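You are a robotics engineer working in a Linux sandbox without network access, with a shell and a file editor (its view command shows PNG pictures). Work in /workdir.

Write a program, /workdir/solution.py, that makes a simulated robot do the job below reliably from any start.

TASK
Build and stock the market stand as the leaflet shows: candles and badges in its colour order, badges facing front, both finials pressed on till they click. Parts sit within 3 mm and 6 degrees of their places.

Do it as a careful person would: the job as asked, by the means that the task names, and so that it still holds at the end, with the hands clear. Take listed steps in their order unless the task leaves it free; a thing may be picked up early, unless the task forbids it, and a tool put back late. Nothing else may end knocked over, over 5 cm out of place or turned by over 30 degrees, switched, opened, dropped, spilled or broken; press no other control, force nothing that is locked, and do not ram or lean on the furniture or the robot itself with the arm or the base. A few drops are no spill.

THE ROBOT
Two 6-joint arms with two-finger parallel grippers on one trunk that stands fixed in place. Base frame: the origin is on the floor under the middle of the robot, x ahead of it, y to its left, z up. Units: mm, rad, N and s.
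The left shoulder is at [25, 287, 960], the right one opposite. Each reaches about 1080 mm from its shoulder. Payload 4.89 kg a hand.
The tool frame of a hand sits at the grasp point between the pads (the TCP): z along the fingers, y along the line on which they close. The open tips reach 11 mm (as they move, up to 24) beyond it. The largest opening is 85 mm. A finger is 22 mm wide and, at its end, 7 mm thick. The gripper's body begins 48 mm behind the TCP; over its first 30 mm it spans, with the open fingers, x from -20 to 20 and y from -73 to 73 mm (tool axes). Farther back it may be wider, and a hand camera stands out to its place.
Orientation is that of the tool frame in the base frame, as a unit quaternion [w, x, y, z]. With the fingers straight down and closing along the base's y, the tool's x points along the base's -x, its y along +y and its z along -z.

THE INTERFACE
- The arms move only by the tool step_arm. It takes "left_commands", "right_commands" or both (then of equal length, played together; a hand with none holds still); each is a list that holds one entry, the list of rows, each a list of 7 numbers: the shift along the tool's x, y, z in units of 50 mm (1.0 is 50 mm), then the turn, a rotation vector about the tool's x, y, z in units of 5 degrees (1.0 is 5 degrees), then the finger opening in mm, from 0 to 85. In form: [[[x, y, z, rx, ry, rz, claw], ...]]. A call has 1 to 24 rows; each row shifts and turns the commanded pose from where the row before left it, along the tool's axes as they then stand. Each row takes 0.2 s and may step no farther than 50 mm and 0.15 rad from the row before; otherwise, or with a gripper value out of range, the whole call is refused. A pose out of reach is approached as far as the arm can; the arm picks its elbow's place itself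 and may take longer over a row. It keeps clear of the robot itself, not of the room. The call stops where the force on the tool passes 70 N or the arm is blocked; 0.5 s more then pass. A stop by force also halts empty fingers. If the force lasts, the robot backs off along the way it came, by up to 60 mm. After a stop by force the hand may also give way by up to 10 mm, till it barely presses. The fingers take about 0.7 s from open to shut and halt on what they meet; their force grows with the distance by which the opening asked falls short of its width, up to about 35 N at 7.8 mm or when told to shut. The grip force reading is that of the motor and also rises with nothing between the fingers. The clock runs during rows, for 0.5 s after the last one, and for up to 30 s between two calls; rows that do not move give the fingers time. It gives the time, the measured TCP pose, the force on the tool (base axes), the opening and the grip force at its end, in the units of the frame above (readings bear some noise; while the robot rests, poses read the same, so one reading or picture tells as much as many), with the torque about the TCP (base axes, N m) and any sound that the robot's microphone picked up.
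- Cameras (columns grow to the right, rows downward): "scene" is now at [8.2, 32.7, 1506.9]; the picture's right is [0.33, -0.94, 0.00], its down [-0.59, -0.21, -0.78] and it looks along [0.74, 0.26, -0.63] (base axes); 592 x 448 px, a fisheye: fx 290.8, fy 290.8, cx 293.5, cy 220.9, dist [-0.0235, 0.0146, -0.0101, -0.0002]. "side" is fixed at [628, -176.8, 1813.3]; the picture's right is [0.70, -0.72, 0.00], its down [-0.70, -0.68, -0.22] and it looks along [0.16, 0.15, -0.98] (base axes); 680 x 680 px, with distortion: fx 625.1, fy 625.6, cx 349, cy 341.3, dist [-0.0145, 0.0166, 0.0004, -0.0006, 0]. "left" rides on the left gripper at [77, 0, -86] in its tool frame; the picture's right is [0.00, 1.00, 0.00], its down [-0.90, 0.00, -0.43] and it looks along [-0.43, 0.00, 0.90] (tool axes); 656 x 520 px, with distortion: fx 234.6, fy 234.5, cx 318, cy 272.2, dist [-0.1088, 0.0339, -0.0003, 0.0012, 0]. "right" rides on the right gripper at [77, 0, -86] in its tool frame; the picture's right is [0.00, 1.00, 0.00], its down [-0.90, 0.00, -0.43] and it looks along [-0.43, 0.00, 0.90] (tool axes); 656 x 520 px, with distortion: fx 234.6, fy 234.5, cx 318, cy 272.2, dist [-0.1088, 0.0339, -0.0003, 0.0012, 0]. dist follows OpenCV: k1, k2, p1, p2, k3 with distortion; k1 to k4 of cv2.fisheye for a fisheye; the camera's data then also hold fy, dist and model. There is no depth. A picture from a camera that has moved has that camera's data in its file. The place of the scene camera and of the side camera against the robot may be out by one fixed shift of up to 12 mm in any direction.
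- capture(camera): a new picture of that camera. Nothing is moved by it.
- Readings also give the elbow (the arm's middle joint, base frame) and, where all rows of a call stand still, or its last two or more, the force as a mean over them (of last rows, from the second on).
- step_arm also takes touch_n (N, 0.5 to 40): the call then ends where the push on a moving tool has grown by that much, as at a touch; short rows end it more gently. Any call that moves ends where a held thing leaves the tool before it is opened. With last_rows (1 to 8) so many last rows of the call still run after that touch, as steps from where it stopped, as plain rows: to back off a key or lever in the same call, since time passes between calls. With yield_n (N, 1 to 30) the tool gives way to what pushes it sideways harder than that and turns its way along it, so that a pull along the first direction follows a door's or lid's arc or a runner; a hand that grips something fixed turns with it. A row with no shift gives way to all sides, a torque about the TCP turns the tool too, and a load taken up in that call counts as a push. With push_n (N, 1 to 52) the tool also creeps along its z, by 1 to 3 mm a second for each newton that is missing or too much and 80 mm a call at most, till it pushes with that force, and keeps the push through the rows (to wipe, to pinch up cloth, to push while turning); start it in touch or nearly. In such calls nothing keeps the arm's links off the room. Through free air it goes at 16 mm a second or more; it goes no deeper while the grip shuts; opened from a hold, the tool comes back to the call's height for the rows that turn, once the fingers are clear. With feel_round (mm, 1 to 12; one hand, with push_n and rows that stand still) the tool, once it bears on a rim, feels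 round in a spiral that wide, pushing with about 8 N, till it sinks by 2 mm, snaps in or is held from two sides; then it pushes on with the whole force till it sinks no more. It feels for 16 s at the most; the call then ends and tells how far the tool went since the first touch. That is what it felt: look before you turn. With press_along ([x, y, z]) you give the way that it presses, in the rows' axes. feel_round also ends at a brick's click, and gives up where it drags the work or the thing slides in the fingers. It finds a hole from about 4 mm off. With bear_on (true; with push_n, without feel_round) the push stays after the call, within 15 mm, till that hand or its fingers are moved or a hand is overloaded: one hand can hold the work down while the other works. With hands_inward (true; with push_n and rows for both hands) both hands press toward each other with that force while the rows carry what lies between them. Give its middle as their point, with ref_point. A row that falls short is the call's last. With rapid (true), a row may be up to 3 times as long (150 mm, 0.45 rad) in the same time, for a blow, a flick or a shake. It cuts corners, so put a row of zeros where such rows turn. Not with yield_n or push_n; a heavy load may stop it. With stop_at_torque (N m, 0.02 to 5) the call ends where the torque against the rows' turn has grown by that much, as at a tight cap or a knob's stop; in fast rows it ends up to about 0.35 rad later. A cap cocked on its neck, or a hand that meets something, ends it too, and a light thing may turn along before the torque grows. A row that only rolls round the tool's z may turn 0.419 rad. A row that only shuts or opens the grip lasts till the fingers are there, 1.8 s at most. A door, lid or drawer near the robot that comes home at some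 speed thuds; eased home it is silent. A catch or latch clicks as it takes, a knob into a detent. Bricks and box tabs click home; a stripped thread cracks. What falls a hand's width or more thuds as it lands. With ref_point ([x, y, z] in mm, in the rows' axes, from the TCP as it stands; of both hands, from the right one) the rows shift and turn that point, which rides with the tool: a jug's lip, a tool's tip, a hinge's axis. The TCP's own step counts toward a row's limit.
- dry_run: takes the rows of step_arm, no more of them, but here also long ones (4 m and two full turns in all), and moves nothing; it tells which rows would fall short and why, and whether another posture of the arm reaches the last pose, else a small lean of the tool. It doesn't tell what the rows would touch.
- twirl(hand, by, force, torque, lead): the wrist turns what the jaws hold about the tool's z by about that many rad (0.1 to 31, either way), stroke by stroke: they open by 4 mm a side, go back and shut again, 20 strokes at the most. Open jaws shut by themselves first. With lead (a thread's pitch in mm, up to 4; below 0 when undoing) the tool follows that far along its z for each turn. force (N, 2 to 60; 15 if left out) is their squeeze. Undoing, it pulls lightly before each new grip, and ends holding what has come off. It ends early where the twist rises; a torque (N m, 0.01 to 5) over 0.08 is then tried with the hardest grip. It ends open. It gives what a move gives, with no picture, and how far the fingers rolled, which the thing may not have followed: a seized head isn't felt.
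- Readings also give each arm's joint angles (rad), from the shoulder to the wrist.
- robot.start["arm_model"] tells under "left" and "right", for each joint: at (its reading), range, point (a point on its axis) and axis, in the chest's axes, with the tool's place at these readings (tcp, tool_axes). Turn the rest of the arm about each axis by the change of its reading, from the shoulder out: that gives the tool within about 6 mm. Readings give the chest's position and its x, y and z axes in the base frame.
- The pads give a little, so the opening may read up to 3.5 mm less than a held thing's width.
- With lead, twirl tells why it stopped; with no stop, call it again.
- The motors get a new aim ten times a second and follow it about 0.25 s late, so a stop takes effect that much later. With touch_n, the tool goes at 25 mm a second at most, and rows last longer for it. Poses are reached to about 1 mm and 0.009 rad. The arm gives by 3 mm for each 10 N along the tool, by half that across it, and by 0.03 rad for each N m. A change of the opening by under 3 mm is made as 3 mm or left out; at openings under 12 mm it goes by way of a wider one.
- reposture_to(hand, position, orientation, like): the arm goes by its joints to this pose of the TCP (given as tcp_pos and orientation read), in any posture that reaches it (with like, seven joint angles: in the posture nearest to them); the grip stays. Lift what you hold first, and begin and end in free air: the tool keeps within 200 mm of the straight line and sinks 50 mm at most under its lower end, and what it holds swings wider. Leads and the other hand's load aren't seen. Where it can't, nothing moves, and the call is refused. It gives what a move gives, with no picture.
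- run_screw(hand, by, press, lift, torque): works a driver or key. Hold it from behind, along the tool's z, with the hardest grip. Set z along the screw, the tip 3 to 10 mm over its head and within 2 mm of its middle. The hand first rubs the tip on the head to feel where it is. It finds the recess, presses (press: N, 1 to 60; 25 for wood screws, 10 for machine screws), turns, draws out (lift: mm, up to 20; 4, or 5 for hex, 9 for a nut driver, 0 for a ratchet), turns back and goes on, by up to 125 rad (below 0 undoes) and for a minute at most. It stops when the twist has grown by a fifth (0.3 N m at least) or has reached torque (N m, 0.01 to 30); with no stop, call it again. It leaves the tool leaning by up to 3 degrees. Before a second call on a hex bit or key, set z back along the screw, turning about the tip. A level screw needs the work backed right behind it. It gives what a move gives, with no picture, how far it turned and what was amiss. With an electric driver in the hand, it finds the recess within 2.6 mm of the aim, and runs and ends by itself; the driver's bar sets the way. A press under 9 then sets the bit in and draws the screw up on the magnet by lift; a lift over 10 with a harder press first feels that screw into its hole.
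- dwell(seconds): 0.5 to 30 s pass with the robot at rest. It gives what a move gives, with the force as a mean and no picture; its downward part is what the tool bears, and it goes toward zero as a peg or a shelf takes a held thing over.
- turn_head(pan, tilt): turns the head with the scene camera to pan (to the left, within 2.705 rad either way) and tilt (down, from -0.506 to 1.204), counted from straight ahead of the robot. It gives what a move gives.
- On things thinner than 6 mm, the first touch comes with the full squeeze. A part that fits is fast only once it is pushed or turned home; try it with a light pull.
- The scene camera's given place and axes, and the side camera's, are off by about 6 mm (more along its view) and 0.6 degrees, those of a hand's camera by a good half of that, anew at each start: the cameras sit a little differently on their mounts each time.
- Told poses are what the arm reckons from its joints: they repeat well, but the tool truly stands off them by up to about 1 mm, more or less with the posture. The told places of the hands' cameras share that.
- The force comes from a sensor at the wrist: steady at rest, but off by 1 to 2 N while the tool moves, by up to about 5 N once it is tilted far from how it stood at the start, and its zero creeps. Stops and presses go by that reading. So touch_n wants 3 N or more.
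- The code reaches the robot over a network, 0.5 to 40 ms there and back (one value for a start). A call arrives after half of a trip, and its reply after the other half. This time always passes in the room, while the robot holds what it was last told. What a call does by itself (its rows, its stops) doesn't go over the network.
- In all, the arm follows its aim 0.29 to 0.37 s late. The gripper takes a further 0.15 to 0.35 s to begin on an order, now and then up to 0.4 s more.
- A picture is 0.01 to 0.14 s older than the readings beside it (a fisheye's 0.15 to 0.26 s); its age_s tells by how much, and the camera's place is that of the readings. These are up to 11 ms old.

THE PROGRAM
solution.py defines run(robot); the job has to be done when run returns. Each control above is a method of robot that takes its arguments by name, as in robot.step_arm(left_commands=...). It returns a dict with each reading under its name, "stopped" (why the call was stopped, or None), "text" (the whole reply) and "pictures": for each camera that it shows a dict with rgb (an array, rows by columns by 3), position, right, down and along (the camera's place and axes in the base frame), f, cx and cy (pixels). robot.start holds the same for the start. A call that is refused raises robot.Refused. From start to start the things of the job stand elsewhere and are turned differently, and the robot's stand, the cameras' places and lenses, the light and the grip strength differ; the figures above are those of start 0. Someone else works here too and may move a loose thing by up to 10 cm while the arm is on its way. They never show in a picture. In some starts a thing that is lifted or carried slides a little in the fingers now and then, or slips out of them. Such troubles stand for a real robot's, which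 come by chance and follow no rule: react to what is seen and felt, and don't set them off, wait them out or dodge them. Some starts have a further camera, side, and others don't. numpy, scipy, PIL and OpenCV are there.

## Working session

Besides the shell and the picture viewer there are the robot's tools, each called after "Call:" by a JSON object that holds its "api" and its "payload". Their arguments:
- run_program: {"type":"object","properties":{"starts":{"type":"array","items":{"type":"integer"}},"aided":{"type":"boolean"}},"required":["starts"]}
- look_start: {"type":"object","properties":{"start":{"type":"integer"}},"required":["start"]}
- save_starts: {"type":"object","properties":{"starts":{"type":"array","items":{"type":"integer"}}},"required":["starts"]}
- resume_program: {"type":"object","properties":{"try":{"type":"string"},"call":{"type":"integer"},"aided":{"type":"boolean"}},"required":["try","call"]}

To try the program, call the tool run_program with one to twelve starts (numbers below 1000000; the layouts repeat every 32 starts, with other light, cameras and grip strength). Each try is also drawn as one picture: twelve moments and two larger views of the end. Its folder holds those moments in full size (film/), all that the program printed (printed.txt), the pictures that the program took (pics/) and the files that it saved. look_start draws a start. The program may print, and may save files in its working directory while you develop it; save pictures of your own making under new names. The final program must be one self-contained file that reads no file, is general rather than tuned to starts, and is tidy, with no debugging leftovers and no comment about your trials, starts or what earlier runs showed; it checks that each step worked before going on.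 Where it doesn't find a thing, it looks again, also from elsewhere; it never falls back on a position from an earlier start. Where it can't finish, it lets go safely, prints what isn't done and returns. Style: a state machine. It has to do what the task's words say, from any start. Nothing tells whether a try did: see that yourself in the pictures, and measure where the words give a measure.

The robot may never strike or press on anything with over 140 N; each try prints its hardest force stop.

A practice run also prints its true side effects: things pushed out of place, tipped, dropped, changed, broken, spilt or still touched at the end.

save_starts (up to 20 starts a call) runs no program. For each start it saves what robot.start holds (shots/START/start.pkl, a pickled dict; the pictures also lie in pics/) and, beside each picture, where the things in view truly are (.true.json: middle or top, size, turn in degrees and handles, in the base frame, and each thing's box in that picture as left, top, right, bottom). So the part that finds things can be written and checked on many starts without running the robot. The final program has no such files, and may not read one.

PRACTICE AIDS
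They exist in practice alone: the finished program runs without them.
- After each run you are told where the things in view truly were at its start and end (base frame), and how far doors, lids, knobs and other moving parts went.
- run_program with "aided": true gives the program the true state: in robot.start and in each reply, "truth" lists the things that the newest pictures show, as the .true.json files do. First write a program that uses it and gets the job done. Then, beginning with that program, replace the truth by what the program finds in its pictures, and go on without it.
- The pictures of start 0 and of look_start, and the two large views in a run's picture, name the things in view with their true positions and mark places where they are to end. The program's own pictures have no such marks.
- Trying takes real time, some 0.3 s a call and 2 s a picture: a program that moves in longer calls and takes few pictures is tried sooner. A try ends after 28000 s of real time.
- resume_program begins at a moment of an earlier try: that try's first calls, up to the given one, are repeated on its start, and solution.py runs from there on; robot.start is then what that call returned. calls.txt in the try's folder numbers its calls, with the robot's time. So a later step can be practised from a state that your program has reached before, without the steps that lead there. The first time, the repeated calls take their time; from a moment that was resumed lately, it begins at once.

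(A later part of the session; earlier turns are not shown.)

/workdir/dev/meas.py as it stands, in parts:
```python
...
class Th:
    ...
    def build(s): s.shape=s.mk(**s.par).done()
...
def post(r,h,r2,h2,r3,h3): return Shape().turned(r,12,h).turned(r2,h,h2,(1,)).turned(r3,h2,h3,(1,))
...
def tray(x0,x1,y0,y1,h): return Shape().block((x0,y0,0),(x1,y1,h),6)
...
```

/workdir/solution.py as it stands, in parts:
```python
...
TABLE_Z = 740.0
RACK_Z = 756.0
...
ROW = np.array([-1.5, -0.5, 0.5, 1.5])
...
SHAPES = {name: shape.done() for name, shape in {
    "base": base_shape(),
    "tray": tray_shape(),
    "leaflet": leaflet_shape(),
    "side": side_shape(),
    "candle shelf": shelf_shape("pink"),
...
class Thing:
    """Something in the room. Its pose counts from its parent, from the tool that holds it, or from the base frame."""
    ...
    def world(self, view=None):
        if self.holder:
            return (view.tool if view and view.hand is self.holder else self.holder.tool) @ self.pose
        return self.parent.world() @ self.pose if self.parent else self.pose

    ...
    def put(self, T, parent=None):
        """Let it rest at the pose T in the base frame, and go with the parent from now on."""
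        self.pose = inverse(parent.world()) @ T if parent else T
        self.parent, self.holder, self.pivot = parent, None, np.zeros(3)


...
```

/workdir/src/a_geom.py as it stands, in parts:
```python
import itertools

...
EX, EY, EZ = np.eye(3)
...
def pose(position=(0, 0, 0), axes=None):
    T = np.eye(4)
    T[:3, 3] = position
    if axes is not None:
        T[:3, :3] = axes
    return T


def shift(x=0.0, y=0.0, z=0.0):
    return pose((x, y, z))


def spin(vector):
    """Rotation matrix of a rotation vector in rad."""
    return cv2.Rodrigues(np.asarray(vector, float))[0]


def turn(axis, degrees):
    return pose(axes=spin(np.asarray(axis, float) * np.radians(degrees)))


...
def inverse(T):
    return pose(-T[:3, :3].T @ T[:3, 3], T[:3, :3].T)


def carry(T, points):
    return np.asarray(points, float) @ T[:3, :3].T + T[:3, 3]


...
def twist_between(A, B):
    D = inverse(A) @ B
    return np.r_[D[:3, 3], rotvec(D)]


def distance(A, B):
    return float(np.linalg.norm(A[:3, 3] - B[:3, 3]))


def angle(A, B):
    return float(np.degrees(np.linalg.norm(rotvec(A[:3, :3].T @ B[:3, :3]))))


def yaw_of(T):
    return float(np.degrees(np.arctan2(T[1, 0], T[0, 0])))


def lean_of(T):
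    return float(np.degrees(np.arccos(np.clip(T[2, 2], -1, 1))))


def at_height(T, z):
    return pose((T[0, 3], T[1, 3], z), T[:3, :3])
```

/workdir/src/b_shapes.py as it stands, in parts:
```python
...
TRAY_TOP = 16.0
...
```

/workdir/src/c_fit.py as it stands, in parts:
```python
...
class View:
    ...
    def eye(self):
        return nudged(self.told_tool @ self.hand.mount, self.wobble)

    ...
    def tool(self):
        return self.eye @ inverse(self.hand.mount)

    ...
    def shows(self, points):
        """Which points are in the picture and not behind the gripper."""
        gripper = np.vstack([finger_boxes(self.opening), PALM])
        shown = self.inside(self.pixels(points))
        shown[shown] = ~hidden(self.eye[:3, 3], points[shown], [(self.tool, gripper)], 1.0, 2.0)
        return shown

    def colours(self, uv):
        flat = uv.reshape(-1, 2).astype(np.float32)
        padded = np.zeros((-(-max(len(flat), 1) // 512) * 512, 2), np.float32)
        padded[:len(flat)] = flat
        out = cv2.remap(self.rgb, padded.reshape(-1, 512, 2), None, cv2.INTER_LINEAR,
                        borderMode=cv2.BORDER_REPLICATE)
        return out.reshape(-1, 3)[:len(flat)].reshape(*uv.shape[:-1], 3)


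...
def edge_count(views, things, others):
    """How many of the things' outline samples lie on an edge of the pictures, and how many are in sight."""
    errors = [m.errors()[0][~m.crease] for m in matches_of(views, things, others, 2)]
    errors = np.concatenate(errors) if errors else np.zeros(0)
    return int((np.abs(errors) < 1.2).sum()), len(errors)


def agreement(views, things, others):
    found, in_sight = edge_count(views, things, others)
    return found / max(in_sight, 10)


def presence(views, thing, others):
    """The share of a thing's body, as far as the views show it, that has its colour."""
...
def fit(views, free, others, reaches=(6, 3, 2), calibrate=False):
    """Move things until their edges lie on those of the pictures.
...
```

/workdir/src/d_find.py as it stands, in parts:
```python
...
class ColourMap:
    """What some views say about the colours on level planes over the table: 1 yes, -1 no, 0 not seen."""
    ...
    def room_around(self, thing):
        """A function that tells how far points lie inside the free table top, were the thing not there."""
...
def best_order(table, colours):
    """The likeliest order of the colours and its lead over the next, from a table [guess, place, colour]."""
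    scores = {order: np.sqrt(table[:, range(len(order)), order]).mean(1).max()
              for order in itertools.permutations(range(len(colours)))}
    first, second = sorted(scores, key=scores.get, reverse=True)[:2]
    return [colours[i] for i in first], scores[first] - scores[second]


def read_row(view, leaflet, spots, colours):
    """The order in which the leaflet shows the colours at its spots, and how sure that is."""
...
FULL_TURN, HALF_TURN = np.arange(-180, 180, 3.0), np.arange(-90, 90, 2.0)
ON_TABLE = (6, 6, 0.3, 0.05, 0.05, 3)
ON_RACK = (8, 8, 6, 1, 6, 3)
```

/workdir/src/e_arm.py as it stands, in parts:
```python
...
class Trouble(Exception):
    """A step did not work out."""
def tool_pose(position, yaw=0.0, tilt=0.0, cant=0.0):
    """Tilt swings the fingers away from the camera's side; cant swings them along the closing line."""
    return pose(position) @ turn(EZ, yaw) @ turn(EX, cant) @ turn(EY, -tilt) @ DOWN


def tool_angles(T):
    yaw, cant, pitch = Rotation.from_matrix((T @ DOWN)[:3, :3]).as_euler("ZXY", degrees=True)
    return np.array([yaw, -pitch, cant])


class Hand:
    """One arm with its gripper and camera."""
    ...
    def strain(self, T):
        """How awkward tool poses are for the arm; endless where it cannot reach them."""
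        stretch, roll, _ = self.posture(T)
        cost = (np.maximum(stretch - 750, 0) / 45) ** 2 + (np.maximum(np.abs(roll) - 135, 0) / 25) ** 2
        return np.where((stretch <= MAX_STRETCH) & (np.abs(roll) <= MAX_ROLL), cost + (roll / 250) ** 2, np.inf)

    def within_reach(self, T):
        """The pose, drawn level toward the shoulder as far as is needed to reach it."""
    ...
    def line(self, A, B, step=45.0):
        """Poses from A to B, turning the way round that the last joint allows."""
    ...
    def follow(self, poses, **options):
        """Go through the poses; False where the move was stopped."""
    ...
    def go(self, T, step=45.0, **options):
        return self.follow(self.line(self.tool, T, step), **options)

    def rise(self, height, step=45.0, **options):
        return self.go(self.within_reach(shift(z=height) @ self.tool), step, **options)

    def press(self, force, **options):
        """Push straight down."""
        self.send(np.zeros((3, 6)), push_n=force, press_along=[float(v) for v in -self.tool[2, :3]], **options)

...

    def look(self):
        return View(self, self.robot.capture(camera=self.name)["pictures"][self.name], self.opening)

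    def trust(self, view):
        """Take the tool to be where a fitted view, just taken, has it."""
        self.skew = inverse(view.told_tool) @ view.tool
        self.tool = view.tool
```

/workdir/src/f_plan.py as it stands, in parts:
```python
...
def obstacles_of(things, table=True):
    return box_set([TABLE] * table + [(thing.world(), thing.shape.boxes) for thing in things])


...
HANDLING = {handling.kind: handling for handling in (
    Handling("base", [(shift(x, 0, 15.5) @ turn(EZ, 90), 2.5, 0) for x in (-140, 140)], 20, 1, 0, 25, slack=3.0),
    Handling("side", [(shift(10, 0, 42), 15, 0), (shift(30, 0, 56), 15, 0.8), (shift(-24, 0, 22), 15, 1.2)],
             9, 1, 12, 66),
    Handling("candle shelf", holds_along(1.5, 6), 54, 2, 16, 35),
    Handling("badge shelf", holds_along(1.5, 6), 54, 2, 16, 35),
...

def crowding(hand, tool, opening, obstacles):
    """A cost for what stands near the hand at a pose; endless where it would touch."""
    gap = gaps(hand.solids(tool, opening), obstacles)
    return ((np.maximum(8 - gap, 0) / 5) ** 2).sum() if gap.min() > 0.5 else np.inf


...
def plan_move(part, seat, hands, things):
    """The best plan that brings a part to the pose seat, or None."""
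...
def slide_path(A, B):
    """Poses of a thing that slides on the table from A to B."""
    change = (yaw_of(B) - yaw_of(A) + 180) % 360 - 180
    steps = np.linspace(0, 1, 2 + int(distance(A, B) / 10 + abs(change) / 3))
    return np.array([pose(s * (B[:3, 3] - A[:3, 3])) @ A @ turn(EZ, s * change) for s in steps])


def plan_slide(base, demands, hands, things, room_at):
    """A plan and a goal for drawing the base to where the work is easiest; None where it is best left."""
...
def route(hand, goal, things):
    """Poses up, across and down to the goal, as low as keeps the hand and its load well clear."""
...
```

```bash
cd /workdir; cat > src/g_job.py <<'E'
# ---------------------------------------------------------------------------
# The job
# ---------------------------------------------------------------------------

BADGE_COLOURS = ("orange", "green", "blue", "purple")
CANDLE_COLOURS = ("red", "yellow", "green", "purple")
BADGE_SPOTS = [(-101 + 12 * i, 58.5 - i, 0) for i in ROW]       # on the leaflet, in the picture of the finished stand
CANDLE_SPOTS = [(103.6 + 26.9 * i, 31, 0) for i in ROW]         # and in the one from above

# Poses to look over the table from: position, yaw and tilt.
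TOURS = {
    "right": [((860, -290, 1000), 0, 0), ((880, -240, 980), 0, 20), ((900, -20, 950), 0, 45),
              ((870, 10, 1000), 0, 20), ((790, 10, 1000), 0, 0)],
    "left": [((800, 320, 1000), 0, 0), ((900, 320, 980), 0, 10)],
}
LOOK_HEIGHT = 920.0

# How far a pose may be off: mm along and degrees about the thing's own axes.
SETTLED = (1.5, 1.5, 0.3, 0.05, 0.05, 0.7)
IN_SEAT = (0.5, 0.5, 0.4, 0.5, 0.5, 0.3)
IN_TRAY = (0.8, 0.8, 0.5, 1.5, 1.5, 0.7)
IN_HAND = (1.0, 0.4, 0.7, 0.4, 1.5, 0.4)


class Step:
    """A place on the base, the part that belongs there, and the steps whose parts carry it."""

    def __init__(self, kind, colour, place, supports=()):
        self.kind, self.colour, self.place, self.supports = kind, colour, place, supports
        self.part = None

    def __str__(self):
        return f"{self.colour} {self.kind}"

    def seat(self, base):
        """Where the part has to go, as its supports really stand."""
        if not self.supports:
            return base.world() @ self.place
        x, y, z = self.place[:3, 3]
        first, last = self.supports[0], self.supports[-1]
        xs = (x - 50, x + 50) if first is last else (first.place[0, 3], last.place[0, 3])
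        left, right = [carry(support.part.pose @ inverse(support.place), (at, y, z + HANDLING[self.kind].depth))
                       for support, at in zip((first, last), xs)]
        yaw = 0 if self.kind == "finial" else np.degrees(np.arctan2(*(right - left)[1::-1]))
        return base.world() @ at_height(pose((left + right) / 2), z) @ turn(EZ, yaw)


def leaflet_steps(badges, candles):
    sides = [Step("side", "brown", shift(x, 0, 8) @ turn(EZ, 90)) for x in (-125, 125)]
    lower = Step("candle shelf", "pink", shift(0, -30, 56), sides)
    upper = Step("badge shelf", "teal", shift(0, 30, 92), sides)
    posts = [Step("post", "amber", shift(x, 30, 93), [upper]) for x in (-100, 100)]
    return (sides + [lower, upper]
            + [Step("badge", colour, shift(44 * i, 30, 88.5), [upper]) for colour, i in zip(badges, ROW)]
            + [Step("candle", colour, shift(54 * i, -30, 20), [lower]) for colour, i in zip(candles, ROW)]
            + posts + [Step("sign", "cream", shift(0, 30, 175), posts)]
            + [Step("finial", "red", post.place @ shift(z=119), [post]) for post in posts])


class Job:
    """The state machine. Each state is a method that returns the next one."""

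    def __init__(self, robot):
        self.hands = [Hand(robot, "left"), Hand(robot, "right")]
        self.left, self.right = self.hands
        self.hand = None
        self.things, self.loose, self.steps, self.views = [], [], [], []
        self.base = self.tray = self.leaflet = self.step = self.plan = self.goal = None

    def run(self):
        state = self.survey
        while state:
            try:
                log("state", state.__name__, quiet=True)  #dev
                state = state()
            except Trouble as trouble:
                print(f"{self.step or 'start'}: {trouble}")
                return

    # ----- moving and looking -----

    def use(self, hand):
        """Park the other arm, so that this one has the table to itself."""
        if hand is not self.hand:
            other = self.right if hand is self.left else self.left
            self.travel(other, tool_pose((470, 460 * other.sign, 1050)))
            self.hand = hand

    def travel(self, hand, goal):
        for T in route(hand, goal, self.things):
            if (distance(T, hand.tool) > 1.5 or angle(T, hand.tool) > 1) and not hand.go(T, 32 if hand.load else 45):
                raise Trouble(f"the {hand.name} arm was stopped: {hand.stopped}")

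    def look_from(self, hand, T):
        self.use(hand)
        self.travel(hand, hand.within_reach(T))
        return hand.look()

    def tour(self, hand):
        return [self.look_from(hand, tool_pose(*stop)) for stop in TOURS[hand.name]]

    def circle(self, hand, thing, yaws, height):
        """Views of a thing with the hand turned by each of the yaws."""
        views = []
        for yaw in yaws:
            over = at_height(pose(thing.world()[:3, 3]), height) @ turn(EZ, yaw)
            tools = [hand.within_reach(over @ tool_pose((x, y, 0), 0, tilt))
                     for x in (-40, 0, 40) for y in (-50, 0, 50) for tilt in (0, 20)]
            tools = [T for T in tools if hand.strain(T) < np.inf
                     and crowding(hand, T, hand.claw, obstacles_of(self.things)) == 0]
            if tools:
                best = max(tools, key=lambda T: self.last_view(hand).moved_to(T).coverage(thing))
                views.append(self.look_from(hand, best))
        return views

    def last_view(self, hand):
        return [view for view in self.views if view.hand is hand][-1]

    def find(self, kind, colour, views, z, yaws, spread):
        for score, T in ColourMap(views).places(SHAPES[kind].marks, shift(z=z), yaws, 2):
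            thing = Thing(kind, colour, T)
            fit(views, {thing: spread}, self.things, (12, 8, 4, 2))
            log("find", kind, round(score, 2), thing.pose[:3, 3], round(yaw_of(thing.pose), 1), round(lean_of(thing.pose), 1), round(agreement(views, [thing], self.things), 2))  #dev
            if score > 0.45:
                self.things.append(thing)
                return thing
        raise Trouble(f"the {kind} is not to be seen")

    def fill_tray(self, views):
        def add(kind, colour, T):
            self.loose.append(Thing(kind, colour, T, self.tray))
            self.things.append(self.loose[-1])
            return self.loose[-1]

        for x in (35, 90):
            add("side", "brown", shift(x, 70, 4) @ turn(EZ, 90))
        for x in (-90, -30):
            add("post", "amber", shift(x, 115, 5))
        for kind, y, colours in (("badge", -120, BADGE_COLOURS), ("candle", -55, CANDLE_COLOURS)):
            row = [add(kind, None, shift(58 * i, y, 4)) for i in ROW]
            table = [[presence(views, Thing(kind, colour, part.world()), []) for colour in colours] for part in row]
            order, lead = best_order(np.array([table]), colours)
            log(kind, order, round(lead, 2))  #dev
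            for part, colour in zip(row, order):
                part.colour = colour
        places = ColourMap(views, self.things).places(SHAPES["finial"].marks, shift(z=RACK_Z), [0], 2)
        for score, T in places:
            log("finial", round(score, 2), (inverse(self.tray.pose) @ T)[:3, 3])  #dev
            add("finial", "red", inverse(self.tray.pose) @ T)

    # ----- states -----

    def survey(self):
        for hand in self.hands:
            hand.claw = 20.0
        self.views = views = self.tour(self.right)
        self.base = self.find("base", "wood", views, TABLE_Z, FULL_TURN, ON_TABLE)
        self.tray = self.find("tray", "wood", views, TABLE_Z, FULL_TURN, ON_TABLE)
        self.leaflet = self.find("leaflet", "cream", views[1:3], TABLE_Z, np.arange(-150, -30, 3.0), LEANING)
        views += self.circle(self.right, self.base, (-60, 75), 950)
        fit(views, {self.base: ON_TABLE, self.tray: ON_TABLE}, self.things, (10, 6, 3, 2, 2), calibrate=True)
        self.fill_tray(views)
        self.views = self.views + self.tour(self.left)
        self.views += self.circle(self.left, self.base, (0, -75, 60), 950)
        fit(self.views, {self.base: ON_TABLE}, self.things, (10, 6, 3, 2, 2), calibrate=True)
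        log("base", self.base.pose[:3, 3], round(yaw_of(self.base.pose), 2), [round(agreement([v], [self.base], self.things), 2) for v in self.views])  #dev
        views = self.views[len(views):]
        for kind, colour in (("candle shelf", "pink"), ("badge shelf", "teal"), ("sign", "cream")):
            self.loose.append(self.find(kind, colour, views, RACK_Z, HALF_TURN, ON_RACK))
        return self.read_leaflet

    def read_leaflet(self):
        (badges, sure_a), (candles, sure_b) = [
            max((read_row(view, self.leaflet, spots, colours) for view in self.views), key=lambda found: found[1])
            for spots, colours in ((BADGE_SPOTS, BADGE_COLOURS), (CANDLE_SPOTS, CANDLE_COLOURS))]
        print("leaflet: badges", *badges, "; candles", *candles)
        log("leads", round(sure_a, 2), round(sure_b, 2))  #dev
        self.steps = leaflet_steps(badges, candles)
        return self.make_room

    def parts_for(self, step):
        return [part for part in self.loose if (part.kind, part.colour) == (step.kind, step.colour)]

    def make_room(self):
        """Draw the base to where the arms reach all its places, if they do so badly where it lies."""
        demands = [(self.parts_for(step)[0], step.place) for step in self.steps
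                   if step.kind in ("side", "badge", "finial") and abs(step.place[0, 3]) > 50]
        room_at = ColourMap(self.views, self.things).room_around(self.base)
        found = plan_slide(self.base, demands, self.hands, self.things, room_at)
        if not found:
            return self.choose
        self.plan, self.goal = found
        log("slide to", self.goal[:3, 3], round(yaw_of(self.goal)), self.plan.hand.name, round(self.plan.cost, 1))  #dev
        return self.approach

    def choose(self):
        self.step = next((step for step in self.steps if not step.part), None)
        if not self.step:
            return self.finish
        plans = [plan_move(part, self.step.seat(self.base), self.hands, self.things) for part in self.parts_for(self.step)]
        if not any(plans):
            raise Trouble("no grip reaches both the part and its place")
        self.plan = min(filter(None, plans), key=lambda plan: plan.cost)
        log("==", str(self.step), self.plan.hand.name, tool_angles(self.plan.grip).round(), round(self.plan.cost, 1))  #dev
        return self.approach

    def grip_pose(self):
        return self.plan.part.world() @ self.plan.pick_turn @ self.plan.grip

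    def spot(self, reaches):
        """Look at the part to be taken, and bring its pose up to date."""
        part, view = self.plan.part, self.hand.look()
        before = part.world()  #dev
        if part.parent:
            free = {part.parent: SETTLED, part: (3, 3, 0.3, 0.05, 0.05, 0.05) if part.kind == "finial" else IN_TRAY}
        else:
            free = {part: SETTLED if part is self.base else (2, 2, 1.5, 1, 1.5, 1)}
        fit([view], free, self.things, reaches)
        self.hand.trust(view)
        log("spot", twist_between(before, part.world())[:3], edge_count([view], [part], self.things), round(presence([view], part, self.things), 2), "skew", self.hand.skew[:3, 3])  #dev
        keep(view, free, self.things)  #dev

    def approach(self):
        hand = self.plan.hand
        self.use(hand)
        hand.claw = self.plan.handling.opening
        over = shift(z=self.plan.handling.clear) @ self.grip_pose()
        self.travel(hand, hand.within_reach(at_height(over, max(LOOK_HEIGHT, over[2, 3]))))
        self.spot((6, 3, 2))
        return self.descend

    def descend(self):
        hand, goal = self.hand, self.grip_pose()
        if not hand.follow(hand.line(hand.tool, shift(z=self.plan.handling.clear) @ goal) + [shift(z=6) @ goal], touch_n=6):
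            log(hand.stopped, hand.force)  #dev
            raise Trouble("the fingers met something")
        self.spot((4, 2))
        goal = self.grip_pose()
        hand.go(at_height(goal, hand.tool[2, 3]))
        hand.go(goal, 2.0, touch_n=4)
        log("at grip", twist_between(goal, hand.tool)[:3], hand.stopped, hand.force)  #dev
        return self.grasp

    def grasp(self):
        hand, plan = self.hand, self.plan
        held = inverse(hand.tool) @ plan.part.world() @ plan.pick_turn
        hand.grip(0.0)
        log("grasp", hand.opening, hand.force, twist_between(inverse(plan.grip), held)[:3])  #dev
        if not -4 < hand.opening - plan.handling.width < 2:
            raise Trouble("the fingers did not close on the part")
        if plan.part is self.base:
            return self.slide
        hand.take(plan.part, between_pads(held, plan.grip))
        return self.lift

    def slide(self):
        hand, base = self.hand, self.base
        grip = inverse(base.world()) @ hand.tool
        path = slide_path(base.world(), self.goal)
        hand.follow([T @ grip for T in path[1:]])
        log("slid", hand.stopped, hand.force, hand.opening, twist_between(self.goal @ grip, hand.tool)[:3])  #dev
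        base.put(shift(z=TABLE_Z) @ turn(EZ, 0) @ pose((*(hand.tool @ inverse(grip))[:2, 3], 0)) @ turn(EZ, yaw_of(hand.tool @ inverse(grip))))
        hand.grip(self.plan.handling.opening)
        hand.rise(30)
        views = self.circle(hand, base, (0,), 950)
        before = base.pose  #dev
        fit(views, {base: ON_TABLE}, self.things, (12, 8, 4, 2))
        log("base", base.pose[:3, 3], round(yaw_of(base.pose), 1), twist_between(before, base.pose), edge_count(views, [base], self.things))  #dev
        return self.choose

    def lift(self):
        hand = self.hand
        if not hand.rise(20, 4.0, touch_n=15):
            log(hand.stopped, hand.force)  #dev
            raise Trouble("the part does not come free")
        self.loose.remove(self.plan.part)
        return self.bring

    def seated_tool(self):
        return self.step.seat(self.base) @ self.plan.seat_turn @ inverse(self.plan.part.pose)

    def bring(self):
        self.travel(self.hand, shift(z=self.plan.handling.depth + 9) @ self.seated_tool())
        return self.align

    def align(self):
        hand, part = self.hand, self.plan.part
        view = hand.look()
        before = part.pose, self.base.pose  #dev
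        free = {self.base: SETTLED, part: IN_HAND}
        free.update({step.part: IN_SEAT for step in self.steps[:4] + list(self.step.supports) if step.part})
        fit([view], free, self.things, (5, 3, 2))
        hand.trust(view)
        keep(view, free, self.things)  #dev
        log("align part", tw(before[0], part.pose), edge_count([view], [part], self.things), "base", tw(before[1], self.base.pose), edge_count([view], list(free)[2:] + [self.base], self.things), "skew", hand.skew[:3, 3])  #dev
        return self.insert

    def offset(self):
        """The held part's pose against its seat: mm and degrees in the seat's axes."""
        twist = twist_between(self.step.seat(self.base) @ self.plan.seat_turn, self.plan.part.world())
        return np.r_[twist[:3], np.degrees(twist[3:])]

    def insert(self):
        hand, depth = self.hand, self.plan.handling.depth
        for _ in range(3):
            hand.go(shift(z=depth + 2.5) @ self.seated_tool())
            log("steer", self.offset(), quiet=True)  #dev
            if np.hypot(*self.offset()[:2]) < 0.35:
                break
        if hand.rise(depth - 4 - self.offset()[2], 1.2, touch_n=4):
            hand.rise(-2.5 - self.offset()[2], 2.0, touch_n=6)
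        log("down", self.offset(), hand.stopped, hand.force)  #dev
        if self.offset()[2] > 2:
            hand.press(12 if self.step.kind != "finial" else 30, feel_round=3)
            log("felt", self.offset(), hand.stopped, hand.force, extra(hand.text))  #dev
        if self.offset()[2] > 4:
            keep(hand.look(), [self.base, self.plan.part], self.things)  #dev
            raise Trouble("the part does not go in")
        return self.release

    def release(self):
        hand, part, step = self.hand, self.plan.part, self.step
        seat = step.seat(self.base)
        hand.grip(self.plan.handling.opening)
        hand.load = None
        part.put(seat, self.base)
        step.part = part
        hand.rise(self.plan.handling.clear + 10, 15)
        return self.verify

    def verify(self):
        part, view = self.plan.part, self.hand.look()
        free = {self.base: SETTLED, part: (1, 1, 1.5, 1.5, 1.5, 1)}
        free.update({step.part: IN_SEAT for step in self.steps[:4] if step.part not in (None, part)})
        fit([view], free, self.things, (5, 3, 2))
        keep(view, free, self.things)  #dev
        log("verify", tw(self.step.place, part.pose), edge_count([view], [part], self.things), round(presence([view], part, self.things), 2))  #dev
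        return self.choose

    def finish(self):
        for hand in self.hands:
            self.travel(hand, tool_pose((470, 460 * hand.sign, 1050)))
        print("The stand is built and stocked.")


def run(robot):
    Job(robot).run()
E
python - <<'E'
s=open('/workdir/src/c_fit.py').read()
s=s.replace("import itertools","import itertools")
s=s.replace('''    def colours(self, uv):''','''    def moved_to(self, tool):
        """A stand-in for the view that the camera would have with the tool there."""
        view = copy.copy(self)
        view.told_tool, view.wobble = tool, np.zeros(6)
        return view

    def coverage(self, thing):
        """How much of a thing is in sight, and how large."""
        points = carry(thing.world(), thing.shape.rows[::3, :3])
        return (self.shows(points) / np.linalg.norm(points - self.eye[:3, 3], axis=1) ** 0.5).sum()

    def colours(self, uv):''')
open('/workdir/src/c_fit.py','w').write(s)
s=open('/workdir/src/a_geom.py').read()
s=s.replace("import itertools","import copy\nimport itertools")
open('/workdir/src/a_geom.py','w').write(s)
s=open('/workdir/src/d_find.py').read()
s=s.replace("ON_RACK = (","LEANING = (8, 8, 0.3, 0.3, 0.05, 4)\nON_RACK = (")
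s=s.rstrip('\n')+'\n\n\n'
open('/workdir/src/d_find.py','w').write(s)
s=open('/workdir/src/e_arm.py').read()
s=s.replace('''    def look(self):''','''    def take(self, thing, held):
        """From now on the thing rides with the tool, at the pose held, and slides about the pads if at all."""
        self.load, thing.holder, thing.parent, thing.pose = thing, self, None, held
        thing.pivot = carry(inverse(held), (0, 0, 10))

    def look(self):''')
open('/workdir/src/e_arm.py','w').write(s)
s=open('/workdir/src/f_plan.py').read()
s=s.replace('''def crowding(''','''def between_pads(held, grip):
    """A part's pose in the tool once the pads have squared and centred it; grip is the one aimed at."""
    aimed = inverse(grip)
    square = pose((0, 0, 10)) @ pose(axes=spin(np.cross(held[:3, 1], aimed[:3, 1]))) @ pose((0, 0, -10)) @ held
    return shift(y=aimed[1, 3] - square[1, 3]) @ square


def crowding(''')
open('/workdir/src/f_plan.py','w').write(s)
E
cat > dev/tail.py <<'E'


# ---- dev harness ----
import pickle, os, time, traceback, glob
np.set_printoptions(suppress=True, precision=1, linewidth=250)
LOG = []
CLOCK = {'calls': 0, 't': 0.0, 'pics': 0}
def log(*a, quiet=False):
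    LOG.append(f"[{CLOCK['calls']} {CLOCK['t']:.0f}s p{CLOCK['pics']}] " + ' '.join(str(x) for x in a).replace('np.float64', ''))
    if OFFLINE: print(LOG[-1]) if not quiet or OFFLINE > 1 else None
    else:
        with open('log.txt', 'a') as f: f.write(('. ' if quiet else '') + LOG[-1] + '\n')
def tw(A, B):
    t = twist_between(A, B); return np.r_[t[:3], np.degrees(t[3:])]
def extra(text):
    return ' | '.join(l for l in text.split('\n') if not l.startswith(('t:', 'left_', 'right_', 'chest', 'head')))
def keep(view, free, things): pass
OFFLINE = 0
class Recorder:
    def __init__(s, robot, past=None, upto=0):
        s.robot, s.past, s.upto, s.i = robot, past, upto, 0
        s.Refused = getattr(robot, 'Refused', RuntimeError)
        s.start = past[0] if past else robot.start
        s.file = open('record.pkl', 'wb') if robot else None
        s.dump(s.start)
    def dump(s, x):
        if s.file: pickle.dump(pack(x), s.file); s.file.flush()
    def __getattr__(s, name):
        def call(**k):
            replay = s.past and s.i + 1 < len(s.past) and (CLOCK['calls'] < s.upto or not s.robot)
            if replay:
                s.i += 1; r = s.past[s.i]
                if r['call'] != name: raise SystemError(f"replay wants {name}, has {r['call']} at {CLOCK}")
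                r = unpack(r)
            elif not s.robot: raise SystemError('end of record')
            else:
                r = dict(getattr(s.robot, name)(**k)); r['call'] = name; r['args'] = k
            s.dump(r)
            if name == 'capture': CLOCK['pics'] += 1
            else: CLOCK['calls'] += 1
            CLOCK['t'] = r.get('t', CLOCK['t'])
            if name != 'capture' and extra(r['text']): log('>', extra(r['text']), quiet=True)
            return r
        return call
def pack(r):
    r = dict(r); r['pictures'] = {k: dict(p, rgb=p['rgb'] if isinstance(p['rgb'], bytes) else cv2.imencode('.png', np.asarray(p['rgb']), [16, 1])[1].tobytes()) for k, p in r.get('pictures', {}).items()}
    return r
def unpack(r):
    r = dict(r); r['pictures'] = {k: dict(p, rgb=cv2.imdecode(np.frombuffer(p['rgb'], np.uint8), 1)) for k, p in r.get('pictures', {}).items()}
    return r
def load_record(name):
    out = []
    with open(glob.glob(f'/workdir/runs/{name}/record.pkl')[0], 'rb') as f:
        try:
            while True: out.append(pickle.load(f))
        except EOFError: pass
    out[0] = unpack(out[0])
    return out
RESUME = None
def run(robot):
    t0 = time.time()
    r = Recorder(robot, load_record(RESUME[0]), RESUME[1]) if RESUME else Recorder(robot)
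    try: Job(r).run()
    except Exception: log(traceback.format_exc()); print(traceback.format_exc()[-400:])
    print(CLOCK, round(time.time() - t0), round(time.process_time()))
E
cat > build.sh <<'E'
#!/bin/bash
# build.sh [final | RUN CALL]
cd /workdir
if [ "$1" = final ]; then cat src/*.py | grep -v '#dev$' > solution.py
else cat src/*.py dev/tail.py > solution.py
  [ -n "$1" ] && sed -i "s/^RESUME = None/RESUME = ('$1', $2)/" solution.py
fi
python -m py_compile solution.py
E
chmod +x build.sh; ./build.sh; cat > /tmp/fake.py <<'E'
# dry check with survey pictures: nearest recorded picture per capture
exec(open('/workdir/dev/lib.py').read()); exec(open('/workdir/dev/tail.py').read()); OFFLINE=1
st,sh=pickle.load(open('/workdir/runs/007_start5/shots.pkl','rb'))
class Fake:
    start=st
    def __init__(s):
        s.r=dict(st); s.T={}
        for n in('left','right'): s.T[n]=Hand(s,n).tool
    def step_arm(s,**k):
        for n in s.T:
            if n+'_commands' in k:
                rows=k[n+'_commands'][0]; assert len(rows)<=24
                for r in rows:
                    assert np.linalg.norm(r[:3])<=1 and np.linalg.norm(r[3:6])*np.radians(5)<=.15
                    s.T[n]=s.T[n]@pose(np.array(r[:3])*50,spin(np.radians(np.array(r[3:6])*5)))
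                x,y,z,w=Rotation.from_matrix(s.T[n][:3,:3]).as_quat(); s.r[n+'_tcp_pos']=s.T[n][:3,3]; s.r[n+'_orientation']=[w,x,y,z]; s.r[n+'_opening']=r[6] or J.plan.handling.width
        return s.r
    def capture(s,camera):
        p=min([x for x in sh if x['cam']==camera],key=lambda x:distance(x['tool'],s.T[camera])+3*angle(x['tool'],s.T[camera]))
        return {'pictures':{camera:p}}
Hand.trust=lambda s,v:None
J=Job(Fake()); J.run()
E
time python /tmp/fake.py | head -70
```

```text
[0 0s p0] find base 0.79 [799.4 -78.9 739.4] -158.6 0.1 0.97
[0 0s p0] find tray 0.72 [ 833.4 -362.7  740.1] -93.7 0.0 0.77
[0 0s p0] find leaflet 1.0 [1081.6 -138.5  740. ] -78.3 0.1 0.98
[0 0s p0] badge ['purple', 'blue', 'green', 'orange'] 0.28
[0 0s p0] candle ['purple', 'red', 'yellow', 'green'] 0.33
[0 0s p0] finial 1.0 [ -83.6 -302.7   16.1]
[0 0s p0] finial 1.0 [  11.9 -292.5   16. ]
[0 0s p0] base [798.7 -79.6 739.6] -158.6 [0.98, 0.96, 0.99, 0.96, 0.95, 1.0, 1.0, 0.73, 0.79, 0.98, 0.98, 0.98]
[0 0s p0] find candle shelf 0.82 [805.9 322.1 755.9] -0.7 0.4 0.99
[0 0s p0] find badge shelf 0.95 [805.  231.9 756.1] -0.7 0.1 0.96
[0 0s p0] find sign 1.0 [804.3 156.6 755.1] -0.7 0.3 1.0
leaflet: badges blue orange purple green ; candles yellow purple green red
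[0 0s p0] leads 0.35 0.29
[0 0s p0] slide to [738.7 -59.6 739.6] -129 left 7.1
[0 0s p0] spot [0.2 0.1 0. ] (76, 89) 0.0 skew [0. 0. 0.]
[0 0s p0] spot [0. 0. 0.] (76, 89) 0.0 skew [0. 0. 0.]
[0 0s p0] at grip [-0.  0.  0.] None [0. 0. 0.]
[0 0s p0] grasp 20.0 [0. 0. 0.] [-0. -0.  0.]
[0 0s p0] slid None [0. 0. 0.] 20.0 [-0.  0. -0.]
[0 0s p0] base [738.  -60.3 740. ] -127.8 [ 0.9 -0.1  0.   0.  -0.   0. ] (13, 425)
[0 0s p0] == brown side right [-0. 24.  0.] 0.6
[0 0s p0] spot [ 0.4 -0.5 -0.2] (98, 122) 1.0 skew [0. 0. 0.]
[0 0s p0] spot [ 0.3 -0.3 -0.2] (102, 122) 1.0 skew [0. 0. 0.]
[0 0s p0] at grip [0. 0. 0.] None [0. 0. 0.]
[0 0s p0] grasp 9.0 [0. 0. 0.] [ 0. -0. -0.]
[0 0s p0] align part [ 0.1 -0.  -0.3 -0.  -0.8  0. ] (1, 70) base [-0.1 -1.   0.   0.  -0.  -0.4] (12, 416) skew [0. 0. 0.]
[0 0s p0] down [-0.   0.  -2.5 -0.  -0.   0. ] None [0. 0. 0.]
[0 0s p0] verify [ 0.   0.2  0.2 -0.9 -0.1  0.1] (0, 130) 0.01
[0 0s p0] == brown side right [-0.  8.  0.] 0.0
[0 0s p0] spot [-0.3 -0.7 -0.3] (118, 122) 1.0 skew [0. 0. 0.]
[0 0s p0] spot [ 0.2 -0.4 -0.3] (119, 122) 1.0 skew [0. 0. 0.]
[0 0s p0] at grip [ 0. -0.  0.] None [0. 0. 0.]
[0 0s p0] grasp 9.0 [0. 0. 0.] [-0.  0.  0.]
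[0 0s p0] align part [ 0.1  0.2 -0.   0.  -0.1 -0.2] (1, 73) base [ 0.4  0.   0.  -0.  -0.  -0.1] (8, 485) skew [0. 0. 0.]
[0 0s p0] down [-0.   0.  -2.5 -0.  -0.  -0. ] None [0. 0. 0.]
[0 0s p0] verify [-0.  0.  0.  0. -0.  0.] (0, 131) 0.0
[0 0s p0] == pink candle shelf left [-0.  8.  0.] 0.1
[0 0s p0] spot [-0.2 -0.2 -0.1] (309, 314) 0.92 skew [0. 0. 0.]
[0 0s p0] spot [0.1 0.  0. ] (231, 233) 0.73 skew [0. 0. 0.]
[0 0s p0] at grip [-0. -0.  0.] None [0. 0. 0.]
[0 0s p0] grasp 54.0 [0. 0. 0.] [-0.  0.  0.]
[0 0s p0] align part [0. 0. 0. 0. 0. 0.] (0, 141) base [ 0.1 -0.8  0.   0.  -0.  -0.1] (6, 272) skew [0. 0. 0.]
[0 0s p0] down [ 0.   0.  -2.5 -0.  -0.   0. ] None [0. 0. 0.]
[0 0s p0] verify [-0.8 -0.1  0.   0.  -0.   0. ] (0, 286) 0.0
[0 0s p0] == teal badge shelf left [-0.  8.  0.] 0.2
[0 0s p0] spot [-0.3 -0.1 -0.2] (279, 330) 1.0 skew [0. 0. 0.]
[0 0s p0] spot [ 0.2 -0.   0.1] (255, 272) 1.0 skew [0. 0. 0.]
[0 0s p0] at grip [0. 0. 0.] None [0. 0. 0.]
[0 0s p0] grasp 54.0 [0. 0. 0.] [ 0. -0.  0.]
[0 0s p0] align part [0. 0. 0. 0. 0. 0.] (0, 175) base [ 0.4  0.5 -0.  -0.   0.  -0.1] (8, 402) skew [0. 0. 0.]
[0 0s p0] down [ 0.   0.  -2.5 -0.   0.  -0. ] None [0. 0. 0.]
[0 0s p0] verify [-1.3 -0.2  0.   0.   0.   0.1] (0, 342) 0.0
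[0 0s p0] == blue badge right [180.   8.   0.] 0.9
[0 0s p0] spot [ 0.1 -0.   0. ] (0, 0) 0.0 skew [0. 0. 0.]
[0 0s p0] spot [ 0. -0.  0.] (0, 0) 0.0 skew [0. 0. 0.]
[0 0s p0] at grip [0. 0. 0.] None [0. 0. 0.]
[0 0s p0] grasp 6.0 [0. 0. 0.] [0. 0. 0.]
[0 0s p0] align part [0. 0. 0. 0. 0. 0.] (0, 50) base [0. 0. 0. 0. 0. 0.] (0, 537) skew [0. 0. 0.]
[0 0s p0] down [-0.  -0.  -2.5 -0.   0.  -0. ] None [0. 0. 0.]
[0 0s p0] verify [-1.3 -0.3  0.   0.   0.   0.1] (0, 26) 0.0
[0 0s p0] == orange badge right [180.   8.   0.] 0.9
[0 0s p0] spot [-0.1 -0.3  0. ] (54, 60) 1.0 skew [0. 0. 0.]
[0 0s p0] spot [0.1 0.  0. ] (0, 0) 0.0 skew [0. 0. 0.]
[0 0s p0] at grip [-0.  0. -0.] None [0. 0. 0.]
[0 0s p0] grasp 6.0 [0. 0. 0.] [ 0.  0. -0.]
[0 0s p0] align part [0. 0. 0. 0. 0. 0.] (0, 50) base [0. 0. 0. 0. 0. 0.] (0, 511) skew [0. 0. 0.]
[0 0s p0] down [-0.  -0.  -2.5 -0.   0.   0. ] None [0. 0. 0.]
[0 0s p0] verify [-1.3 -0.2  0.   0.   0.   0.1] (0, 28) 0.0
[0 0s p0] == purple badge right [180.   8.   0.] 0.9
[0 0s p0] spot [0. 0. 0.] (0, 0) 0.0 skew [0. 0. 0.]Exception ignored on flushing sys.stdout:
BrokenPipeError: [Errno 32] Broken pipe

real	0m18.629s
user	0m23.238s
sys	0m0.175s
```

```bash
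cd /workdir; python - <<'E'
s=open('src/g_job.py').read()
old=s[s.index("        places = ColourMap(views, self.things)"):s.index("    # ----- states")]
new='''        x, y = self.tray.pose[:2, 3]
        on_tray = ColourMap(views, self.things, ((x - 130, x + 130), (y - 130, y + 130)))
        for score, T in on_tray.places(SHAPES["finial"].marks, shift(z=TABLE_Z + TRAY_TOP), [0], 2):
            log("finial", round(score, 2), (inverse(self.tray.pose) @ T)[:3, 3])  #dev
            add("finial", "red", inverse(self.tray.pose) @ T)

'''
s=s.replace(old,new); open('src/g_job.py','w').write(s)
E
python /tmp/fake.py 2>&1 | grep -E "finial|Error|built" | head; ./build.sh
```

```text
[0 0s p0] finial 1.0 [-31.9  28.   16. ]
[0 0s p0] finial 1.0 [-89.   44.3  16. ]
[0 0s p0] == red finial right [-0. 16.  0.] 1.8
[0 0s p0] == red finial right [-0.  8.  0.] 1.8
The stand is built and stocked.
```

Call:
{"api": "run_program", "payload": {"starts": [0,26,17]}}

```text
start 0: the program ran to its end; ended at 301 s after 162 calls; force stops 0; side effects: stall card blue is still touched; picture: runs/008_start0/film.png
truly, at the start (base frame, mm): stall stand base middle [777.0, -14.0, 750.0], turned 99.0 degrees; stepped side middle [950.0, -340.0, 794.0], turned -90.0 degrees; stepped side middle [950.0, -395.0, 794.0], turned -90.0 degrees; badge shelf middle [847.0, 276.0, 762.0], turned -1.0 degrees; candle shelf middle [848.0, 366.0, 762.0], turned -1.0 degrees; badge card middle [757.0, -276.0, 772.0], turned -90.0 degrees; badge card middle [757.0, -392.0, 772.0], turned -90.0 degrees; badge card middle [757.0, -218.0, 772.0], turned -90.0 degrees; badge card middle [757.0, -334.0, 772.0], turned -90.0 degrees; stall candle middle [825.0, -334.0, 786.0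], turned -90.0 degrees; stall candle middle [825.0, -218.0, 786.0], turned -90.0 degrees; stall candle middle [825.0, -392.0, 786.0], turned -90.0 degrees; stall candle middle [825.0, -276.0, 786.0], turned -90.0 degrees; sign post middle [995.0, -215.0, 809.0], turned -90.0 degrees; sign post middle [995.0, -275.0, 809.0], turned -90.0 degrees; stall sign middle [846.0, 201.0, 774.0], turned -1.0 degrees
truly, at the end (base frame, mm): stall stand base middle [747.0, -15.0, 750.0], turned 89.0 degrees; stepped side middle [745.0, -140.0, 798.0], turned 89.0 degrees; stepped side middle [748.0, 110.0, 798.0], turned 89.0 degrees; badge shelf middle [717.0, -14.0, 838.0], turned -91.0 degrees; candle shelf middle [777.0, -15.0, 802.0], turned -91.0 degrees; badge card middle [718.0, -80.0, 863.0], turned 88.0 degrees; badge card middle [757.0, -392.0, 772.0], turned -90.0 degrees; badge card middle [757.0, -218.0, 772.0], turned -90.0 degrees; badge card middle [757.0, -334.0, 772.0], turned -90.0 degrees; stall candle middle [825.0, -334.0, 786.0], turned -90.0 degrees; stall candle middle [825.0, -218.0, 786.0], turned -90.0 degrees; stall candle middle [825.0, -392.0, 786.0], turned -90.0 degrees; stall candle middle [825.0, -276.0, 786.0], turned -90.0 degrees; sign post middle [995.0, -215.0, 809.0], turned -90.0 degrees; sign post middle [995.0, -275.0, 809.0], turned -90.0 degrees; stall sign middle [846.0, 201.0, 774.0], turned -1.0 degrees
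leaflet: badges blue orange purple green ; candles yellow purple green red
blue badge: the part does not go in
{'calls': 127, 't': 300.7, 'pics': 35} 668 14

start 26: the program ran to its end; ended at 119 s after 73 calls; force stops 0; side effects: stall side0 is still touched; picture: runs/008_start26/film.png
truly, at the start (base frame, mm): stall stand base middle [891.0, 50.0, 750.0], turned -172.0 degrees; stepped side middle [984.0, -299.0, 794.0], turned -91.0 degrees; stepped side middle [982.0, -354.0, 794.0], turned -91.0 degrees; badge shelf middle [905.0, 337.0, 762.0], turned 3.0 degrees; candle shelf middle [900.0, 427.0, 762.0], turned 3.0 degrees; badge card middle [793.0, -231.0, 772.0], turned -91.0 degrees; badge card middle [790.0, -346.0, 772.0], turned -91.0 degrees; badge card middle [794.0, -173.0, 772.0], turned -91.0 degrees; badge card middle [791.0, -288.0, 772.0], turned -91.0 degrees; stall candle middle [859.0, -290.0, 786.0], turned -91.0 degrees; stall candle middle [862.0, -174.0, 786.0], turned -91.0 degrees; stall candle middle [858.0, -348.0, 786.0], turned -91.0 degrees; stall candle middle [860.0, -232.0, 786.0], turned -91.0 degrees; sign post middle [1032.0, -175.0, 809.0], turned -91.0 degrees; sign post middle [1030.0, -235.0, 809.0], turned -91.0 degrees; stall sign middle [859.0, 233.0, 772.0], turned -174.0 degrees
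truly, at the end (base frame, mm): stall stand base middle [772.0, 30.0, 750.0], turned -94.0 degrees; stepped side middle [782.0, 155.0, 805.0], turned -93.0 degrees; stepped side middle [982.0, -354.0, 794.0], turned -91.0 degrees; badge shelf middle [905.0, 337.0, 762.0], turned 3.0 degrees; candle shelf middle [900.0, 427.0, 762.0], turned 3.0 degrees; badge card middle [793.0, -231.0, 772.0], turned -91.0 degrees; badge card middle [790.0, -346.0, 772.0], turned -91.0 degrees; badge card middle [794.0, -173.0, 772.0], turned -91.0 degrees; badge card middle [791.0, -288.0, 772.0], turned -91.0 degrees; stall candle middle [859.0, -290.0, 786.0], turned -91.0 degrees; stall candle middle [862.0, -174.0, 786.0], turned -91.0 degrees; stall candle middle [858.0, -348.0, 786.0], turned -91.0 degrees; stall candle middle [860.0, -232.0, 786.0], turned -91.0 degrees; sign post middle [1032.0, -175.0, 809.0], turned -91.0 degrees; sign post middle [1030.0, -235.0, 809.0], turned -91.0 degrees; stall sign middle [859.0, 233.0, 772.0], turned -174.0 degrees
leaflet: badges blue orange purple green ; candles yellow purple green red
brown side: the part does not go in
{'calls': 54, 't': 119.0, 'pics': 19} 238 11

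start 17: the program ran to its end; ended at 252 s after 145 calls; force stops 0; side effects: stall card blue is still touched; picture: runs/008_start17/film.png
truly, at the start (base frame, mm): stall stand base middle [772.0, -7.0, 750.0], turned -12.0 degrees; stepped side middle [900.0, -347.0, 794.0], turned -91.0 degrees; stepped side middle [899.0, -402.0, 794.0], turned -91.0 degrees; badge shelf middle [775.0, 255.0, 762.0], turned -24.0 degrees; candle shelf middle [812.0, 337.0, 762.0], turned -24.0 degrees; badge card middle [710.0, -279.0, 772.0], turned -91.0 degrees; badge card middle [707.0, -395.0, 772.0], turned -91.0 degrees; badge card middle [711.0, -221.0, 772.0], turned -91.0 degrees; badge card middle [708.0, -337.0, 772.0], turned -91.0 degrees; stall candle middle [776.0, -338.0, 786.0], turned -91.0 degrees; stall candle middle [779.0, -222.0, 786.0], turned -91.0 degrees; stall candle middle [774.0, -396.0, 786.0], turned -91.0 degrees; stall candle middle [777.0, -280.0, 786.0], turned -91.0 degrees; sign post middle [949.0, -224.0, 809.0], turned -91.0 degrees; sign post middle [947.0, -284.0, 809.0], turned -91.0 degrees; stall sign middle [744.0, 187.0, 774.0], turned -24.0 degrees
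truly, at the end (base frame, mm): stall stand base middle [772.0, -11.0, 750.0], turned -13.0 degrees; stepped side middle [650.0, 19.0, 798.0], turned -13.0 degrees; stepped side middle [893.0, -39.0, 798.0], turned -13.0 degrees; badge shelf middle [778.0, 20.0, 838.0], turned -13.0 degrees; candle shelf middle [765.0, -39.0, 802.0], turned -13.0 degrees; badge card middle [714.0, 33.0, 863.0], turned -14.0 degrees; badge card middle [706.0, -395.0, 772.0], turned -91.0 degrees; badge card middle [710.0, -221.0, 772.0], turned -91.0 degrees; badge card middle [707.0, -337.0, 772.0], turned -91.0 degrees; stall candle middle [775.0, -338.0, 786.0], turned -91.0 degrees; stall candle middle [778.0, -222.0, 786.0], turned -91.0 degrees; stall candle middle [774.0, -396.0, 786.0], turned -91.0 degrees; stall candle middle [776.0, -280.0, 786.0], turned -91.0 degrees; sign post middle [948.0, -223.0, 809.0], turned -91.0 degrees; sign post middle [946.0, -283.0, 809.0], turned -91.0 degrees; stall sign middle [744.0, 187.0, 774.0], turned -24.0 degrees
leaflet: badges blue orange purple green ; candles yellow purple green red
blue badge: the part does not go in
{'calls': 113, 't': 251.8, 'pics': 32} 547 13
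```

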